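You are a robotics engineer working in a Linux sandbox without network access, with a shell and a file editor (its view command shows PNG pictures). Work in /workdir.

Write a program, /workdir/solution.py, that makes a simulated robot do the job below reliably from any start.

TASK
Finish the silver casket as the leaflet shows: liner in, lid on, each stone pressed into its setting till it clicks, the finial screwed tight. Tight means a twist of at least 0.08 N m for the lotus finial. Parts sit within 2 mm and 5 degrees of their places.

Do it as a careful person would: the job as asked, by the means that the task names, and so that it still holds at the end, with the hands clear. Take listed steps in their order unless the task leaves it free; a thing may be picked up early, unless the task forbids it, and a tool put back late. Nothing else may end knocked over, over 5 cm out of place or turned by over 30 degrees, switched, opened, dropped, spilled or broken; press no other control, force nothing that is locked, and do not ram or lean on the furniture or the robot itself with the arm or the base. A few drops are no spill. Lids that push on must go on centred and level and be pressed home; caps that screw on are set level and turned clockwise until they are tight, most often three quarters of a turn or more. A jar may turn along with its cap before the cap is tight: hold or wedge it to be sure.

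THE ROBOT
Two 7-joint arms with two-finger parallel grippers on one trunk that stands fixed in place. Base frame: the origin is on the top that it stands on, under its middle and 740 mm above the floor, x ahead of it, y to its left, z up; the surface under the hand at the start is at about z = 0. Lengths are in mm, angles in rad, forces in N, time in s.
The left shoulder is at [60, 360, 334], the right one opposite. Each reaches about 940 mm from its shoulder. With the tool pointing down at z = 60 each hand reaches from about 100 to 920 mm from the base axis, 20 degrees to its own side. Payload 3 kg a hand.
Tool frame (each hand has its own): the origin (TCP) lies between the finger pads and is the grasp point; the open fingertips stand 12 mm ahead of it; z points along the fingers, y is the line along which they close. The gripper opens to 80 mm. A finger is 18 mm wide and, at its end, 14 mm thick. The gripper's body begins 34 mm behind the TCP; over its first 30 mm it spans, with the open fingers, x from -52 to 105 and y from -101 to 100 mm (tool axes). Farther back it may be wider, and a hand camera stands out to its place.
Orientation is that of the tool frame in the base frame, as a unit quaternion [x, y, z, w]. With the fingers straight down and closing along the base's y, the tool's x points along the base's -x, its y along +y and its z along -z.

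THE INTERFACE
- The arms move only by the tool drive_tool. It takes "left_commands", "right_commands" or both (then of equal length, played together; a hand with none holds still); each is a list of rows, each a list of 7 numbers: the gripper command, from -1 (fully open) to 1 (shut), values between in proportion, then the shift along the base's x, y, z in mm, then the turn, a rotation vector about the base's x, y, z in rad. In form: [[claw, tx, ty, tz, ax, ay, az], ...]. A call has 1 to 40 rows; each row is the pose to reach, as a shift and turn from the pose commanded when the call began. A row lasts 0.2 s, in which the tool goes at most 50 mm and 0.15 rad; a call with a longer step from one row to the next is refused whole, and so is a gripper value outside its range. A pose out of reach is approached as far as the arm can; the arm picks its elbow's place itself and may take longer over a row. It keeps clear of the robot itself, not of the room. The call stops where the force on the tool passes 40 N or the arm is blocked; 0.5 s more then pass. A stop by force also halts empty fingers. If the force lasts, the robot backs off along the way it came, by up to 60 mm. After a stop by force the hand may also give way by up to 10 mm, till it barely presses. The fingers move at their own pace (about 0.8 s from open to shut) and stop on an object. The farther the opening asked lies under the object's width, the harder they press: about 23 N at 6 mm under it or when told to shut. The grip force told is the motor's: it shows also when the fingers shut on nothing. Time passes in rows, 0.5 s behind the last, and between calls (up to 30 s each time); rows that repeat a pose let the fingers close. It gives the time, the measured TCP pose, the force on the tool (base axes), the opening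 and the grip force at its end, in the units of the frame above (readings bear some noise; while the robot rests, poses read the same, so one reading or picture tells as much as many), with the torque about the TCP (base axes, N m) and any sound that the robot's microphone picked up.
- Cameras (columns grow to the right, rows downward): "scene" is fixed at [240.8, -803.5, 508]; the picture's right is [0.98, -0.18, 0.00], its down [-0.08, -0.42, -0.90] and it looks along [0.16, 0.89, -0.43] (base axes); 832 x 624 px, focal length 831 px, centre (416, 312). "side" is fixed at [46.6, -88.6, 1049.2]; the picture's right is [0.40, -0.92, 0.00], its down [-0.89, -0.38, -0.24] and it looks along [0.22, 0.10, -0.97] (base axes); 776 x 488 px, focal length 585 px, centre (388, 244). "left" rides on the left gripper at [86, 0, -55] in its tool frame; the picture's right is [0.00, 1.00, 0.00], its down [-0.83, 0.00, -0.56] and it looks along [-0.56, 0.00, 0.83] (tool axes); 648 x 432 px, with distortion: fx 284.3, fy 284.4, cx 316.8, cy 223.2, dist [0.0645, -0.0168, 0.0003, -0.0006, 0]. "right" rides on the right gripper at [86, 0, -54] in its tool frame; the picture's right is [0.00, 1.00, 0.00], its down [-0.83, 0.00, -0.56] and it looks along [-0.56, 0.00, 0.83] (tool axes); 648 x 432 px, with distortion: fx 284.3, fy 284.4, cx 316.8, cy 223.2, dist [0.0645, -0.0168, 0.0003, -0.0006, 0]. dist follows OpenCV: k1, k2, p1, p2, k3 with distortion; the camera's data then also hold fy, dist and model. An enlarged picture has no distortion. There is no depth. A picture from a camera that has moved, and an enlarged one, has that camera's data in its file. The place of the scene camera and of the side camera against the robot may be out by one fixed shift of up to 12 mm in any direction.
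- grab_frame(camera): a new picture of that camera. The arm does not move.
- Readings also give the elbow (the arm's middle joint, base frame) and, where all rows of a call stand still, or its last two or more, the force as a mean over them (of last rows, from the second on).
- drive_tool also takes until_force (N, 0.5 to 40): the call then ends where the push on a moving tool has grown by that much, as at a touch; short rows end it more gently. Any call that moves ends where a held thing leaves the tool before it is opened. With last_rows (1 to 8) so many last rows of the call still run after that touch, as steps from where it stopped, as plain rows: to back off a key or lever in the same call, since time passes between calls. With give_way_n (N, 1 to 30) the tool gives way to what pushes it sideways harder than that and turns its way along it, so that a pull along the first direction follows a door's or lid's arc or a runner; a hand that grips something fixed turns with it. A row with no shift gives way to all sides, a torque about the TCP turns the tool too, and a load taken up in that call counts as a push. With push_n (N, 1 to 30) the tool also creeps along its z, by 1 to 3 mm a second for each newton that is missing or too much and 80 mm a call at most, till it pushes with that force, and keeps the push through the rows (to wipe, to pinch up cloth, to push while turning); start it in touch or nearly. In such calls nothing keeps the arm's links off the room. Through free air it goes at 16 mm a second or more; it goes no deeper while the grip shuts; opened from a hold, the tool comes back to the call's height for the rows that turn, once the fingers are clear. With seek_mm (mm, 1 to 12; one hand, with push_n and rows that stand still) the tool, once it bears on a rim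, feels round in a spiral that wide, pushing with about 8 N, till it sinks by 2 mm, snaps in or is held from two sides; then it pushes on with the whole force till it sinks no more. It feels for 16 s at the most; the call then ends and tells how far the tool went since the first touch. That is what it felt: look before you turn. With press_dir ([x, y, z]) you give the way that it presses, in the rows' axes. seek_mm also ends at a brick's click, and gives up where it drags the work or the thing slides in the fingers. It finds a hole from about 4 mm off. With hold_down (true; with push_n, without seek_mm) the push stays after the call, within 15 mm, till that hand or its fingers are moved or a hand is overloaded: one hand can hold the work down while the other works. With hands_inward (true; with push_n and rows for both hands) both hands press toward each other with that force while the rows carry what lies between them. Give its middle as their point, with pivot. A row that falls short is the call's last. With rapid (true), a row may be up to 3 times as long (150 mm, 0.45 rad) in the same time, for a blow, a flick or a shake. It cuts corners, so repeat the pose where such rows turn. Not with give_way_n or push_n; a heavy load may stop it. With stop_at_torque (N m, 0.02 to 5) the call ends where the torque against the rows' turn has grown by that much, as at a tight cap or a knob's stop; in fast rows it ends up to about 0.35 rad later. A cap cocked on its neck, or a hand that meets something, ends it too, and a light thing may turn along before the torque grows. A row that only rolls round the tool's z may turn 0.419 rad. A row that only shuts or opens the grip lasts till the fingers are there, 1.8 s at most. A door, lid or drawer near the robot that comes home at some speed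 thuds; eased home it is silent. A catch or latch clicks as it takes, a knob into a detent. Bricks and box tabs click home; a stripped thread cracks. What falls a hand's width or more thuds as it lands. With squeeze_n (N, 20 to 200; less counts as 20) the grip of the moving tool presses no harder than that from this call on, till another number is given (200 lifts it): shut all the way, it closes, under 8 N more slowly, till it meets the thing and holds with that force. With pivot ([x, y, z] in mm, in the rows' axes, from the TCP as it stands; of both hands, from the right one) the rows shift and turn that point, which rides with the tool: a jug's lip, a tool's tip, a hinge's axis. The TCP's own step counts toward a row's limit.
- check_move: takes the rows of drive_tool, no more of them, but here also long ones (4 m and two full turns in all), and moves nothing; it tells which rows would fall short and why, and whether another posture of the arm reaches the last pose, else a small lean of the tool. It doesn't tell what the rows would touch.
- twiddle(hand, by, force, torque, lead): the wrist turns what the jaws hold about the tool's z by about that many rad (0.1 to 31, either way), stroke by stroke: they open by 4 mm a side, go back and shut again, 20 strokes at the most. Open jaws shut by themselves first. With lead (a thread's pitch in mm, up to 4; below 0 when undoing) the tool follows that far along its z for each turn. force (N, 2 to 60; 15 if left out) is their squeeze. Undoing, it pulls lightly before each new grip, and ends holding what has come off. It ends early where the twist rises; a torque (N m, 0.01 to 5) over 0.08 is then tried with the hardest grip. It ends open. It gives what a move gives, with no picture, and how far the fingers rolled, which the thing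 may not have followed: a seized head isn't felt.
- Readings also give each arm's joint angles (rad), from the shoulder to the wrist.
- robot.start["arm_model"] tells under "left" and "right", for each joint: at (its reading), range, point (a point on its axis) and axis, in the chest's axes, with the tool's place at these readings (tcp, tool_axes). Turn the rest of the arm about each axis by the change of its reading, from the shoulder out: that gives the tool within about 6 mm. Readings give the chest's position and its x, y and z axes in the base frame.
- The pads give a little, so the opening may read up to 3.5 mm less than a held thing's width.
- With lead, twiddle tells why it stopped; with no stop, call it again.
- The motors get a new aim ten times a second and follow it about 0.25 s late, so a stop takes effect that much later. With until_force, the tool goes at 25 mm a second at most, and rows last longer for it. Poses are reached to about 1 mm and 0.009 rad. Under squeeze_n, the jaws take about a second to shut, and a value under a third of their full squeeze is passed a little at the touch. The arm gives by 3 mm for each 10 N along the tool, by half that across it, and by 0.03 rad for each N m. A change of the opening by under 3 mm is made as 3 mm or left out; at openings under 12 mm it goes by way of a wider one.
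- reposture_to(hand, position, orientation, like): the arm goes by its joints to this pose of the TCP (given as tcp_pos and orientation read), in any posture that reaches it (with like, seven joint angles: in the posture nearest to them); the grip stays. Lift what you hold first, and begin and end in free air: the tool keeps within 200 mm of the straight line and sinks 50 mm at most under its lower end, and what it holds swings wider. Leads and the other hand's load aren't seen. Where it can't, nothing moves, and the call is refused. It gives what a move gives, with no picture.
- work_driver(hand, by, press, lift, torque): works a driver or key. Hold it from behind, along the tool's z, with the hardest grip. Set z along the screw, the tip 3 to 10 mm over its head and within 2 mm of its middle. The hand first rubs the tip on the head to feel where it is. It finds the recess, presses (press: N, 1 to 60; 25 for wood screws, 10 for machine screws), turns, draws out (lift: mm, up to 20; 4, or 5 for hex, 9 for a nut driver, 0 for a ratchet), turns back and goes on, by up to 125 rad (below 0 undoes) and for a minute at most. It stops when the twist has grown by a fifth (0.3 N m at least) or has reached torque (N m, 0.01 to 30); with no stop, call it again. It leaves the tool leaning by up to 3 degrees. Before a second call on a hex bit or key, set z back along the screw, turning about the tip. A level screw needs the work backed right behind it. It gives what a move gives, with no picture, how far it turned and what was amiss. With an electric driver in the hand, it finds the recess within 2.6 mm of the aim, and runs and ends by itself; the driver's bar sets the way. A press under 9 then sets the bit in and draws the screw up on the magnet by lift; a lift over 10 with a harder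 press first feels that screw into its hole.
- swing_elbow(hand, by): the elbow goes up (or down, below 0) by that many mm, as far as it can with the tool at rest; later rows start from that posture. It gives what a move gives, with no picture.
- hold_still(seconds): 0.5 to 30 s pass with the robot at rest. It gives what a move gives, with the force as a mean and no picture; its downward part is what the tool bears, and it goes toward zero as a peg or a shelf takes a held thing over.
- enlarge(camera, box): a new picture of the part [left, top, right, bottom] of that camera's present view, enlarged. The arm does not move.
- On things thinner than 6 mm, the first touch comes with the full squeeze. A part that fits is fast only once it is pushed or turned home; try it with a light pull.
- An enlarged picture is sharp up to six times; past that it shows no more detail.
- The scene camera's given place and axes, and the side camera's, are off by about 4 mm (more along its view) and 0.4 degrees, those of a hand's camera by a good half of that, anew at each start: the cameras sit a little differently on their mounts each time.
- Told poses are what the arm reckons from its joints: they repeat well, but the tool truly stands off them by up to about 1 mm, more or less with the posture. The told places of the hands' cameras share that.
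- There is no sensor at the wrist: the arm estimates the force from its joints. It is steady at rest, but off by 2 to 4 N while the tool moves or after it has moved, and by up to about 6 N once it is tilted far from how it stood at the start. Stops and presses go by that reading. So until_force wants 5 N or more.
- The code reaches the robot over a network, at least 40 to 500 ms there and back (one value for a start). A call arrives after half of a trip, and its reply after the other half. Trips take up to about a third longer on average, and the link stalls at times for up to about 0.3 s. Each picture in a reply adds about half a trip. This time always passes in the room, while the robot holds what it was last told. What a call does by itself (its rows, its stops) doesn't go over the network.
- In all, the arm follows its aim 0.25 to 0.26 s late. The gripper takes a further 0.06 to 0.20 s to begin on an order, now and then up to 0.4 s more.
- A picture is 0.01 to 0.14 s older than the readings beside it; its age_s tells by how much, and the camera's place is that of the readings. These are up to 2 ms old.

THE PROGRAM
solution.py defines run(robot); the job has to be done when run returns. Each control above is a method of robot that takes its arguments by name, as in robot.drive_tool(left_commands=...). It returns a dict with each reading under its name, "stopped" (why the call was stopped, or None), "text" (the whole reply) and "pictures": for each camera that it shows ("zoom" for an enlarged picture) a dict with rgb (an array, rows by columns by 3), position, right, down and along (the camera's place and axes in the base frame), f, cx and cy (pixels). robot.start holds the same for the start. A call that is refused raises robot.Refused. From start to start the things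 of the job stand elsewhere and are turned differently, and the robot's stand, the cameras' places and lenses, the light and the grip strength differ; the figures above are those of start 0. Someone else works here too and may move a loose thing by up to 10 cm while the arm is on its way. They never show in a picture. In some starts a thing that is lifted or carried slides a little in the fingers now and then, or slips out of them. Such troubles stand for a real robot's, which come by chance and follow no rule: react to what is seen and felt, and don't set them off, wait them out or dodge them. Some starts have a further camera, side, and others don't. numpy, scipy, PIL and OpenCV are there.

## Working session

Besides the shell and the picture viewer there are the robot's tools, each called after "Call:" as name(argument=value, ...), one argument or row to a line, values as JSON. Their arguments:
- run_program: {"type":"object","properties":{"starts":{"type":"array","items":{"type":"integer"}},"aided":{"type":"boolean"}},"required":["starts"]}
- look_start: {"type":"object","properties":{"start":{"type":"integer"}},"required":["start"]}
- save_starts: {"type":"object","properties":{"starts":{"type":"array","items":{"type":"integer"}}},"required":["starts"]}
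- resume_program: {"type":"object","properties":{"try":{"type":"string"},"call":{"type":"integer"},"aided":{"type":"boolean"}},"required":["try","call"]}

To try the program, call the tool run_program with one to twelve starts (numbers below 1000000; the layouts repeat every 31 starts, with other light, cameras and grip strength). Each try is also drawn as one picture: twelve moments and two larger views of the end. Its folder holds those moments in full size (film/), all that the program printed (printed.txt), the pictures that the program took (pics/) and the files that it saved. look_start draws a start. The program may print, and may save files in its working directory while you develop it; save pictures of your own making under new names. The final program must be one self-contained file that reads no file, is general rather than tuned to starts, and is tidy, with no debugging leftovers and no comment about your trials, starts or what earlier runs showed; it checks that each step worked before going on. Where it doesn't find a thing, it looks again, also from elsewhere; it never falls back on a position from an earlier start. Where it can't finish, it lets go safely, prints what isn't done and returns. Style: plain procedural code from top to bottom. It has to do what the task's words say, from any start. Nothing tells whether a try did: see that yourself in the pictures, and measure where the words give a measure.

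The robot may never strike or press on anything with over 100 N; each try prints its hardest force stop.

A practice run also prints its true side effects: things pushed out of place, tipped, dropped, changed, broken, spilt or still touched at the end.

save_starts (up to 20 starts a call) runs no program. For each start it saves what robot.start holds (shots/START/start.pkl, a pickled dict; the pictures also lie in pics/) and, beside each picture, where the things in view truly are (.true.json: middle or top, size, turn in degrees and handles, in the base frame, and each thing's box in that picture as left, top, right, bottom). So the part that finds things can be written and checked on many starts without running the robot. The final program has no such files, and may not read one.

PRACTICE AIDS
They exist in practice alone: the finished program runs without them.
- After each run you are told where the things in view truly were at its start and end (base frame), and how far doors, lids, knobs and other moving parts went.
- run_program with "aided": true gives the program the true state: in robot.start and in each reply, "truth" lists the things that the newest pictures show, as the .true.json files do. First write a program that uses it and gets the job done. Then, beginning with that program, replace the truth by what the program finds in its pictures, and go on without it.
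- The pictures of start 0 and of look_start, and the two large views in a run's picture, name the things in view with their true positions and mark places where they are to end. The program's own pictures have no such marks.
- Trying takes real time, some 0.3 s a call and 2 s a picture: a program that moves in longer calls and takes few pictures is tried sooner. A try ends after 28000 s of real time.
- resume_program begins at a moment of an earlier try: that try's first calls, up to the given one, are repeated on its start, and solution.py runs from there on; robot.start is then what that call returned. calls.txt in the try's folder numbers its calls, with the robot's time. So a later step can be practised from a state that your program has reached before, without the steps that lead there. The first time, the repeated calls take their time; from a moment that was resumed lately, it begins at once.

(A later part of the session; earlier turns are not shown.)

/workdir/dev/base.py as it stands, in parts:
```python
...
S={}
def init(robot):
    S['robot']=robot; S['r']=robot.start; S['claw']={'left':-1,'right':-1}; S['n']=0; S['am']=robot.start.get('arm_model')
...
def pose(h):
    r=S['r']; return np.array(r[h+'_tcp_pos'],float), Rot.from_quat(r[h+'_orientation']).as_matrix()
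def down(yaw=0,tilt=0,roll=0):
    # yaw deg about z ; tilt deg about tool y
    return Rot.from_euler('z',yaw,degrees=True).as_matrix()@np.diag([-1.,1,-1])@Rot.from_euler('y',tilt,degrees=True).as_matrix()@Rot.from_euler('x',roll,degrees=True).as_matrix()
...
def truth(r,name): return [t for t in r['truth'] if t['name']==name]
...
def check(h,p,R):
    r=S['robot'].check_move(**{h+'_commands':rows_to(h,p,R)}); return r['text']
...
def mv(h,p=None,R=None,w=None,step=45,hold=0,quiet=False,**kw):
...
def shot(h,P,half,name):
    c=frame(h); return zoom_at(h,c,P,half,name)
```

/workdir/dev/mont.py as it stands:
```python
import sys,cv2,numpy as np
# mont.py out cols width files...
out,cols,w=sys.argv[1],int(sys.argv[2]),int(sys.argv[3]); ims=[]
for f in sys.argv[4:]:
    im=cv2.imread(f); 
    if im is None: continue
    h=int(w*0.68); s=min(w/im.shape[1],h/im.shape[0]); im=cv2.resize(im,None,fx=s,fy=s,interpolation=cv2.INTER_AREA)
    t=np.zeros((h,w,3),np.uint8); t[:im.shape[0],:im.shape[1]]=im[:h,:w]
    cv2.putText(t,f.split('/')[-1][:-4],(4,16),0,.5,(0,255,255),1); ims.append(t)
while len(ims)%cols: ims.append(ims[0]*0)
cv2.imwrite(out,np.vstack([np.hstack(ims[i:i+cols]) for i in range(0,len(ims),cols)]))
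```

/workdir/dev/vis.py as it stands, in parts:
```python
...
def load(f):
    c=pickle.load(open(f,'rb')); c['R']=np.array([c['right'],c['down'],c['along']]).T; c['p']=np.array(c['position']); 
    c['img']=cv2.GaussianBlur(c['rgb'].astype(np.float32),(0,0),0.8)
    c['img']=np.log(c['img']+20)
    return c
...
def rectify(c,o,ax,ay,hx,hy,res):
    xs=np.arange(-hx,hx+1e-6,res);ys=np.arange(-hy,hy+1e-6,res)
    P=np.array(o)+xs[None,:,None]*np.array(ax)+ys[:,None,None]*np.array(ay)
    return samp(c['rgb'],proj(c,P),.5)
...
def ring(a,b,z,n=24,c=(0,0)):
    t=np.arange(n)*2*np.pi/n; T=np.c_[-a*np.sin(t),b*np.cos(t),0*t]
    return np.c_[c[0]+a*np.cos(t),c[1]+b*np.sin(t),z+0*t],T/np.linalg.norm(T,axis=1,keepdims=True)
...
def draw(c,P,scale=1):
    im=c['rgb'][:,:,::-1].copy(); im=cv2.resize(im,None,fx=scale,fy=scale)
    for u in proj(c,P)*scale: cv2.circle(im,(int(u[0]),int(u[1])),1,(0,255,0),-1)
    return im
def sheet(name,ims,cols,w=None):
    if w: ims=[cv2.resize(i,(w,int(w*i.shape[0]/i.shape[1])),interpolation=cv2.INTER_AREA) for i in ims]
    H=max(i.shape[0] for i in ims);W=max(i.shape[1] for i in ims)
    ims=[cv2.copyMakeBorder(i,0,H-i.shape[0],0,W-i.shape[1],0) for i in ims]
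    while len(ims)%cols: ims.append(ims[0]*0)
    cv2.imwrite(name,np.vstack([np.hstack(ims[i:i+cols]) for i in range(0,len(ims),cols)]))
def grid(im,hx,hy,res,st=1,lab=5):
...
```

Call:
run_program(
  starts=[1],
  aided=true,
)

```text
start 1: the program ran to its end; ended at 13 s after 10 calls; force stops 0; side effects: none; picture: runs/010_start1/film.png
truly, at the start (base frame, mm): velvet liner middle [119.0, 74.0, 14.0], turned -109.0 degrees; casket lid middle [261.0, 318.0, 16.0], turned 21.0 degrees; oval turquoise middle [225.0, 191.0, 6.0], turned 123.0 degrees; oval turquoise middle [403.0, -29.0, 6.0], turned 19.0 degrees; square amethyst middle [360.0, -12.0, 5.0], turned -127.0 degrees; square amethyst middle [202.0, -249.0, 5.0], turned 152.0 degrees; round garnet middle [171.0, -158.0, 5.0], turned -102.0 degrees; round garnet middle [100.0, -200.0, 5.0], turned -137.0 degrees; round garnet middle [145.0, -34.0, 5.0], turned -135.0 degrees; round garnet middle [275.0, 160.0, 5.0], turned -81.0 degrees; lotus finial middle [122.0, -83.0, 11.0], turned -52.0 degrees; leaflet middle [587.0, 121.0, 133.0], turned -86.0 degrees; teal-stone link middle [353.0, -342.0, 25.0], turned -90.0 degrees; silver casket middle [263.0, 60.0, 32.0], turned -90.0 degrees; sorting board middle [283.0, -125.0, 4.0], turned -90.0 degrees; teal-stone link middle [293.0, -342.0, 25.0], turned -90.0 degrees
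truly, at the end (base frame, mm): velvet liner middle [119.0, 74.0, 14.0], turned -109.0 degrees; casket lid middle [261.0, 318.0, 16.0], turned 21.0 degrees; oval turquoise middle [225.0, 191.0, 6.0], turned 123.0 degrees; oval turquoise middle [403.0, -29.0, 6.0], turned 19.0 degrees; square amethyst middle [360.0, -12.0, 5.0], turned -127.0 degrees; square amethyst middle [202.0, -249.0, 5.0], turned 152.0 degrees; round garnet middle [171.0, -158.0, 5.0], turned -102.0 degrees; round garnet middle [100.0, -200.0, 5.0], turned -137.0 degrees; round garnet middle [145.0, -34.0, 5.0], turned -135.0 degrees; round garnet middle [275.0, 160.0, 5.0], turned -81.0 degrees; lotus finial middle [122.0, -83.0, 11.0], turned -52.0 degrees; leaflet middle [587.0, 121.0, 133.0], turned -86.0 degrees; teal-stone link middle [353.0, -342.0, 25.0], turned -90.0 degrees; silver casket middle [263.0, 60.0, 32.0], turned -90.0 degrees; teal-stone link middle [293.0, -342.0, 25.0], turned -90.0 degrees; sorting board middle [283.0, -125.0, 4.0], turned -90.0 degrees
[605.8 670.1 624.4] [-0.38 -0.71 -0.6 ] [0.52 0.64 0.56]
left repost [400 150 400] err [0.1 0.  0.1] [ 0.11 -0.11  0.  ] q [ 0.34 -0.51  0.19  2.39  0.09  1.25  0.47] like None dt 1.1 None []
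left mv [400.1 150.  400.1]  err [ 0.1 -0.1 -0.1] [-0.    0.11  0.  ] F [1.8, -0.5, 0.0] w 20.2 0.0 t 3.1 {}
[0. 1. 0.]
right repost [ 400 -200  400] err [-0.4  0.6 -0.7] [ 0.1   0.   -0.18] q [ 1.22 -1.26 -1.03  2.76 -0.14  0.79 -1.06] like None dt 2.7 None []
left mv [400.3 150.  400. ]  err [-0.3 -0.2 -0.6] [0.24 0.08 0.16] F [1.2, 0.0, -0.9] w 79.9 0.0 t 9.2 {}
left mv [400.3 150.  400. ]  err [-0.2 -0.1 -0.3] [-0.11  0.34  0.  ] F [-0.2, 1.6, -0.4] w 20.2 0.0 t 12.6 {}
```

```bash
cd /workdir/dev; cat > t.py <<'EOF'
from vis import *
ims=[]
for n,ax,hx,res in (('sidez0',[-1,0,0],130,.35),('sidey0',[-1,0,0],260,.7),('front0',[-1,0,0],130,.35)):
    c=load('../runs/010_start1/%s.pkl'%n)
    im=rectify(c,[400,150,400],ax,[0,0,-1],hx,2*hx,res)
    im=grid(im,hx,2*hx,res,10,20 if hx<200 else 40)
    ims.append(im[int(.55*hx/res):int(2.2*hx/res)])
sheet('../v/m.png',ims,3)
EOF
python3 t.py
```

```text
(no output)
```

View /workdir/v/m.png

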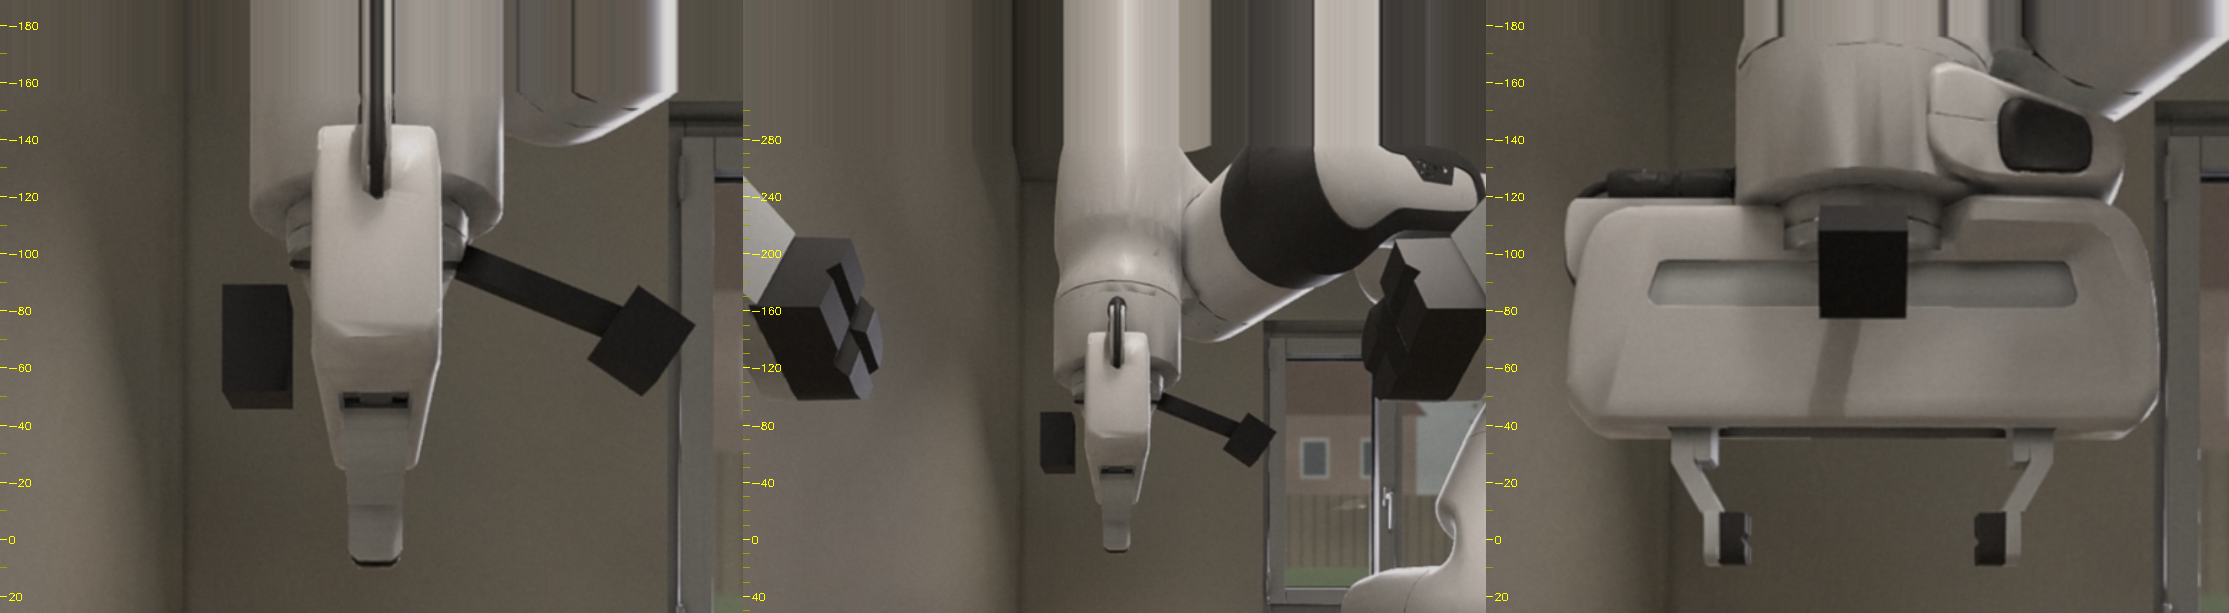

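```bash
cd /workdir
cat > dev/e9.py <<'EOF'
def run(robot):
    init(robot); h='right'; S['claw'][h]=1-20/40
    def m(*a,**k):
        r=mv(*a,quiet=True,**k); print('    ',k,pose(h)[0],'cmd',S['cmd'][h][0],'F',r[h+'_ft_force'],r[h+'_wrist_torque'],r[h+'_width'],r.get('heard'),r['time_s']); return r
    def tr(): 
        r=robot.grab_frame(camera='scene'); print(truth(r,'lotus finial'))
    u=lambda a: np.array([np.cos(np.radians(a)),np.sin(np.radians(a)),0])
    B=np.array([132.03,-95.33,10.2]); c=B+16*u(128.39)
    m(h,[220,-50,180],down(128.39),w=40)
    m(h,[c[0],c[1],100]); m(h,[c[0],c[1],40]); m(h,[c[0],c[1],15],step=5); m(h,w=0,hold=4); m(h,[c[0],c[1],150])
    y=20; c=np.array([310,260,10.3])
    m(h,[c[0],c[1],150],down(y)); m(h,[c[0],c[1],25]); m(h,[c[0],c[1],13],step=1.5,until_force=5); m(h,w=36,hold=3); m(h,[c[0],c[1],100]); tr()
    R=down(y,50); off=np.array([-3,0,6.]); p=c-R@off
    print(p,check(h,p+[0,0,60],R))
    m(h,p+[0,0,60],R); shot(h,c,25,'f0'); m(h,p+[0,0,12]); m(h,p,step=2,until_force=6); m(h,w=0,hold=4); m(h,p+[0,0,80]); shot(h,pose(h)[0],25,'f1')
    R=down(y,-37); c2=c+[0,0,5.7]; p=c2-R@off; print(p)
    m(h,p+[0,0,80],R); m(h,p+[0,0,10]); shot(h,pose(h)[0],25,'f2'); m(h,p-[0,0,3],step=1.5,until_force=5); m(h,w=40,hold=3); m(h,p+[0,0,70]); tr()
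    m(h,[c[0],c[1],100],down(y)); shot(h,c2,25,'f3'); tr()
EOF
cat dev/base.py dev/e9.py > solution.py
```

```text
(no output)
```

Call:
resume_program(
  try="006_start1",
  call=185,
  aided=true,
)

```text
start 1: the program crashed; ended at 204 s after 9 calls; force stops 2, the hardest at 50 N; side effects: casket lid is still touched; picture: runs/011_start1/film.png
truly, at the start (base frame, mm): velvet liner middle [119.0, 74.0, 14.0], turned -109.0 degrees; casket lid middle [261.0, 318.0, 16.0], turned 21.0 degrees; oval turquoise middle [225.0, 191.0, 6.0], turned 123.0 degrees; oval turquoise middle [403.0, -29.0, 6.0], turned 19.0 degrees; square amethyst middle [360.0, -12.0, 5.0], turned -127.0 degrees; square amethyst middle [202.0, -249.0, 5.0], turned 152.0 degrees; round garnet middle [171.0, -158.0, 5.0], turned -102.0 degrees; round garnet middle [100.0, -200.0, 5.0], turned -137.0 degrees; round garnet middle [145.0, -34.0, 5.0], turned -135.0 degrees; round garnet middle [275.0, 160.0, 5.0], turned -81.0 degrees; lotus finial middle [122.0, -83.0, 11.0], turned -52.0 degrees; leaflet middle [587.0, 121.0, 133.0], turned -86.0 degrees; teal-stone link middle [353.0, -342.0, 25.0], turned -90.0 degrees; silver casket middle [263.0, 60.0, 32.0], turned -90.0 degrees; sorting board middle [283.0, -125.0, 4.0], turned -90.0 degrees; teal-stone link middle [293.0, -342.0, 25.0], turned -90.0 degrees
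truly, at the end (base frame, mm): casket lid middle [264.0, 60.0, 62.0], turned 90.0 degrees; oval turquoise middle [264.0, 91.0, 63.0], turned 87.0 degrees; oval turquoise middle [403.0, -29.0, 6.0], turned 19.0 degrees; square amethyst middle [360.0, -12.0, 5.0], turned -127.0 degrees; square amethyst middle [202.0, -249.0, 5.0], turned 152.0 degrees; round garnet middle [171.0, -158.0, 5.0], turned -102.0 degrees; round garnet middle [100.0, -200.0, 5.0], turned -137.0 degrees; round garnet middle [145.0, -34.0, 5.0], turned -135.0 degrees; round garnet middle [293.0, 106.0, 62.0], turned -76.0 degrees; lotus finial middle [122.0, -83.0, 11.0], turned -52.0 degrees; silver casket middle [264.0, 60.0, 32.0], turned -90.0 degrees; sorting board middle [283.0, -125.0, 4.0], turned -90.0 degrees; leaflet middle [587.0, 121.0, 133.0], turned -86.0 degrees; file tray middle [130.0, 690.0, 7.0], turned -90.0 degrees; teal-stone link middle [233.0, -342.0, 25.0], turned -90.0 degrees; teal-stone link middle [293.0, -342.0, 25.0], turned -90.0 degrees
     {'w': 40} [220.5 -50.1 179.5] cmd [220. -50. 180.] F [0.2, 0.5, -0.4] [0.07, -0.01, -0.03] 39.7 None 192.1
     {} [122.4 -82.8  99.4] cmd [122.09 -82.79 100.  ] F [1.1, -1.0, -0.8] [0.25, 0.05, 0.03] 39.7 None 193.6
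     {} [122.2 -82.8  67. ] cmd [122.09 -82.79  40.  ] F [-0.6, -1.6, -0.2] [0.25, -0.17, 0.04] 39.7 None 195.2
     {'step': 5} [122.7 -82.3  41.9] cmd [122.09 -82.79  15.  ] F [0.7, -0.3, -0.8] [0.07, -0.04, 0.12] 39.7 None 196.9
     {'w': 0, 'hold': 4} [122.2 -83.4  41.7] cmd [122.09 -82.79  15.  ] F [0.7, -0.2, -0.4] [0.13, -0.03, 0.09] 0.0 None 198.9
     {} [122.5 -82.9  67.4] cmd [122.09 -82.79 150.  ] F [0.3, 1.1, -1.3] [-0.09, -0.03, -0.15] 0.0 None 200.6
right mv [310. 260. 150.]  err [-104.1 -183.9  -82.4] [-0.3   0.31 57.66] F [0.8, -0.5, -0.4] w 1.6 0.1 t 202.9 {'stopped': ' after the stop); the commanded pose is now the measured one'}
     {} [205.9  76.1  67.6] cmd [205.9  76.1  67.6] F [0.8, -0.5, -0.4] [0.13, 0.06, -0.04] 1.6 None 202.9
right mv [310. 260.  25.]  err [ -99.7 -182.2   43.3] [-0.39  0.12 -0.09] F [0.8, -0.4, 1.3] w 0.0 0.0 t 204.1 {'stopped': ' after the stop); the commanded pose is now the measured one'}
     {} [210.3  77.8  68.3] cmd [210.3  77.8  68.3] F [0.8, -0.4, 1.3] [0.07, -0.06, 0.11] 0.0 None 204.1
Traceback (most recent call last):
  File "solution.py", line 117, in run
    m(h,[c[0],c[1],150],down(y)); m(h,[c[0],c[1],25]); m(h,[c[0],c[1],13],step=1.5,until_force=5); m(h,w=36,hold=3); m(h,[c[0],c[1],100]); tr()
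                                                       ~^^^^^^^^^^^^^^^^^^^^^^^^^^^^^^^^^^^^^^^^^
  File "solution.py", line 109, in m
    r=mv(*a,quiet=True,**k); print('    ',k,pose(h)[0],'cmd',S['cmd'][h][0],'F',r[h+'_ft_force'],r[h+'_wrist_torque'],r[h+'_width'],r.get('heard'),r['time_s']); return r
  File "solution.py", line 96, in mv
    r=note(S['robot'].drive_tool(**{h+'_commands':rows},**kw)); C[h]=(p,R)
           ~~~~~~~~~~~~~~~~~~~~~^^^^^^^^^^^^^^^^^^^^^^^^^^^^^
Refused: the rows must be a list of 1 to 40 entries
```

```bash
cd /workdir
cd dev; cat > t.py <<'EOF'
from vis import *
ims=[]
for s in (1,2,6,10,12,22,25,28,19):
    st=pickle.load(open('../shots/%d/start.pkl'%s,'rb')); c=dict(st['pictures']['scene'])
    c['R']=np.array([c['right'],c['down'],c['along']]).T; c['p']=np.array(c['position'])
    z=np.arange(0,1000,50.)
    P=np.vstack([np.c_[0*z,0*z,z],np.c_[0*z-100,0*z,z],np.c_[0*z-200,0*z,z]]+[ring(r,r,zz,24,(60,y))[0] for y in(360,-360) for r,zz in((80,0),(60,140),(60,250))])
    P=P[((P-c['p'])@c['R'])[:,2]>50]
    ims.append(draw(c,P)); print(s,c['p'], st['pictures'].get('side',{}).get('position'))
sheet('../v/m.png',ims,3,660)
EOF
python3 t.py; grep -E "==|silver casket" ../list.txt | cut -c1-50 | paste -s | fold -w 200
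```

```text
1 [605.8 670.1 624.4] [  74.2  167.2 1035.6]
2 [ 618.3 -732.9  522.2] [ -46.6   19.2 1118.4]
6 [-161.8 -362.1  827. ] [ 571.3 -473.7  747.5]
10 [ 425.5 -586.1  683.7] [ -23.1  152.3 1080.2]
12 [ 521.5 -516.1  341.9] [  -3.4   50.2 1020.2]
22 [ 193.1 -558.3  672.2] [-156.   101.2 1007.8]
25 [ 347.2 -679.5  442.5] [ -99.6  -86.6 1377.2]
28 [ 246.4   89.7 1050.7] [  49.1 1024.8  808.2]
19 [ 233.1 -759.2  348.3] [-109.6  -97.7 1363.6]
== start 0 ['scene', 'right', 'left', 'side'] L [6	== start 1 ['scene', 'right', 'left', 'side'] L [4	    silver casket [263, 60, 32] [116, 80, 40] yaw 	== start 2 ['scene', 'right', 'l
eft', 'side'] L [5	    silver casket [263, 60, 32] [116, 80, 40] yaw 	== start 3 ['scene', 'right', 'left', 'side'] L [4	== start 4 ['scene', 'right', 'left', 'side'] L [5	== start
 5 ['scene', 'right', 'left', 'side'] L [5	== start 6 ['scene', 'right', 'left', 'side'] L [4	    silver casket [263, 110, 32] [116, 80, 40] yaw	== start 7 ['scene', 'right', 'left', 's
ide'] L [5	    silver casket [263, 110, 32] [116, 80, 40] yaw	== start 8 ['scene', 'right', 'left', 'side'] L [5	== start 9 ['scene', 'right', 'left', 'side'] L [5	== start 10 ['sc
ene', 'right', 'left', 'side'] L [	    silver casket [213, 60, 32] [116, 80, 40] yaw 	== start 11 ['scene', 'right', 'left', 'side'] L [	== start 12 ['scene', 'right', 'left', 'side'] L
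 [	== start 13 ['scene', 'right', 'left', 'side'] L [	== start 14 ['scene', 'right', 'left', 'side'] L [	== start 15 ['scene', 'right', 'left', 'side'] L [	== start 16 ['scene', 'r
ight', 'left', 'side'] L [	== start 17 ['scene', 'right', 'left', 'side'] L [	== start 18 ['scene', 'right', 'left', 'side'] L [	== start 19 ['scene', 'right', 'left', 'side'] L [	
== start 20 ['scene', 'right', 'left', 'side'] L [	== start 21 ['scene', 'right', 'left', 'side'] L [	== start 22 ['scene', 'right', 'left', 'side'] L [	    silver casket [263, 160, 32]
 [116, 80, 40] yaw	== start 23 ['scene', 'right', 'left', 'side'] L [	    silver casket [263, 60, 32] [116, 80, 40] yaw 	== start 24 ['scene', 'right', 'left', 'side'] L [	    silv
er casket [263, 60, 32] [116, 80, 40] yaw 	== start 25 ['scene', 'right', 'left', 'side'] L [	== start 26 ['scene', 'right', 'left', 'side'] L [	== start 27 ['scene', 'right', 'left', '
side'] L [	    silver casket [263, 60, 32] [116, 80, 40] yaw 	== start 28 ['scene', 'right', 'left', 'side'] L [	    silver casket [263, 460, 32] [116, 80, 40] yaw	== start 29 ['sc
ene', 'right', 'left', 'side'] L [	    silver casket [263, 60, 32] [116, 80, 40] yaw 	== start 30 ['scene', 'right', 'left', 'side'] L [
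```

View /workdir/v/m.png

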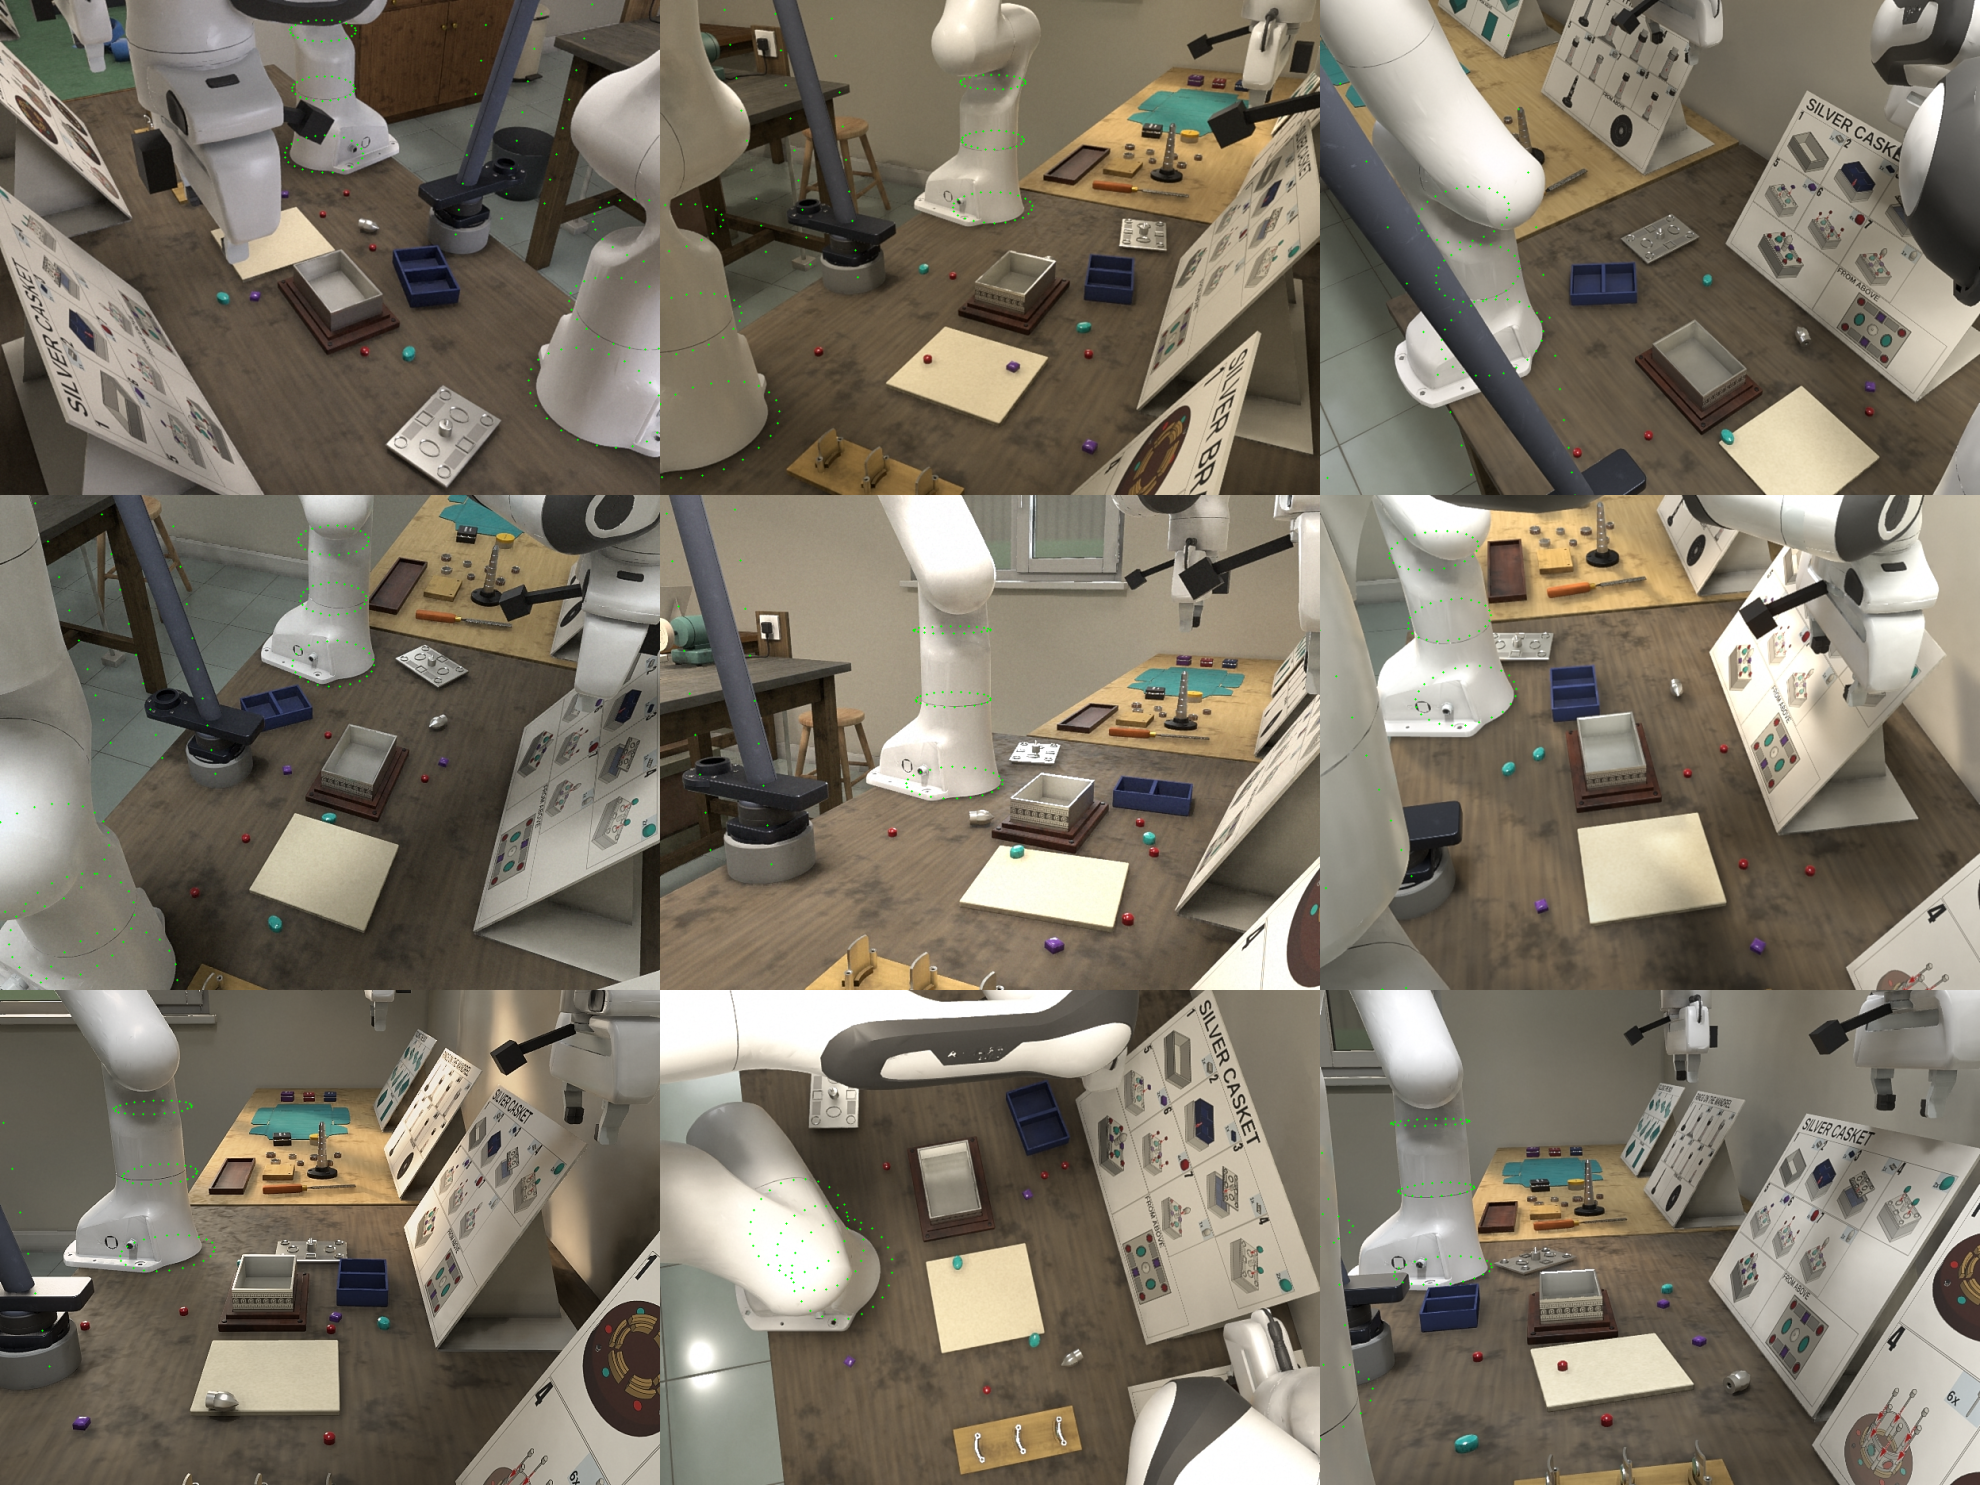

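```bash
cd /workdir; ls runs/004_start1/*.pkl | xargs -n1 basename | paste -s; cat dev/c6.py; python3 dev/mont.py v/m.png 2 900 runs/004_start1/fing*.png
```

```text
cask_0.pkl	cask_0w.pkl	cask_1.pkl	cask_10.pkl	cask_10w.pkl	cask_1w.pkl	cask_2.pkl	cask_2w.pkl	cask_3.pkl	cask_3w.pkl	cask_4.pkl	cask_4w.pkl	cask_5.pkl	cask_5w.pkl	cask_6.pkl	cask_6w.pkl	cask_7.pkl	cask_7w.pkl	cask_8.pkl	cask_8w.pkl	cask_9.pkl	cask_9w.pkl	fin_0.pkl	fin_0w.pkl	fin_1.pkl	fin_1w.pkl	fin_2.pkl	fin_2w.pkl	fin_3.pkl	fin_3w.pkl	fin_4.pkl	fin_4w.pkl	fin_5.pkl	fin_5w.pkl	fing0.pkl	fing0w.pkl	fing12.pkl	fing12w.pkl	fing40.pkl	fing40w.pkl	fing80.pkl	fing80w.pkl	hand_scene0.pkl	hand_scene80.pkl	lid_0.pkl	lid_0w.pkl	lid_1.pkl	lid_1w.pkl	lid_2.pkl	lid_2w.pkl	lid_3.pkl	lid_3w.pkl	lid_4.pkl	lid_4w.pkl	lid_6.pkl	lid_6w.pkl	liner_0.pkl	liner_0w.pkl	liner_1.pkl	liner_1w.pkl	liner_2.pkl	liner_2w.pkl	liner_3.pkl	liner_3w.pkl	liner_4.pkl	liner_4w.pkl
from vis import *
D='../runs/005_start1/'; k=np.load('k004.npy')
c=cor(load(D+'lid_on.pkl'),k)
pan=cat(*[rect(12.5,7,0,10,(sx*23.5,sy*29)) for sx in(1,-1) for sy in(1,-1)],rect(59,41,-1.05,20))
print(icp(lambda x:[(c,*place(pan,x))],[263,61,56,0,0,90],[4,3,2]))
D='../runs/004_start1/'
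def fin(c,x):
    # x: base xyz, yaw, pitch
    a,e=np.radians(x[3:5]); d=np.array([np.cos(a)*np.cos(e),np.sin(a)*np.cos(e),np.sin(e)]); v=c['p']-x[:3]-d*15; s=np.cross(d,v); s/=np.linalg.norm(s); t=np.cross(s,d)
    P=[];T=[]
    for h,r in [(1,9),(3,9),(5,9),(7,9),(13,10.3),(15,10.3),(17,10.3),(19,10.3)]:
        for g in(1,-1): P.append(x[:3]+d*h+g*s*r);T.append(d)
    for w in np.arange(24)*np.pi/12:
        if np.sin(w)>0 or v@d<-15: P.append(x[:3]+9*(s*np.cos(w)+t*np.sin(w)));T.append(-s*np.sin(w)+t*np.cos(w))
    return np.array(P),np.array(T)
cs=[cor(load(f),k) for f in sorted(glob.glob(D+'fin_*.pkl')) if 'w.' not in f]
a=np.radians(-52)
x,r=icp(lambda x:[(c,*fin(c,x)) for c in cs],[122+17*np.cos(a),-82.4+17*np.sin(a),10.2,128,0],[12,8,5,3,2]); print(x,r)
```

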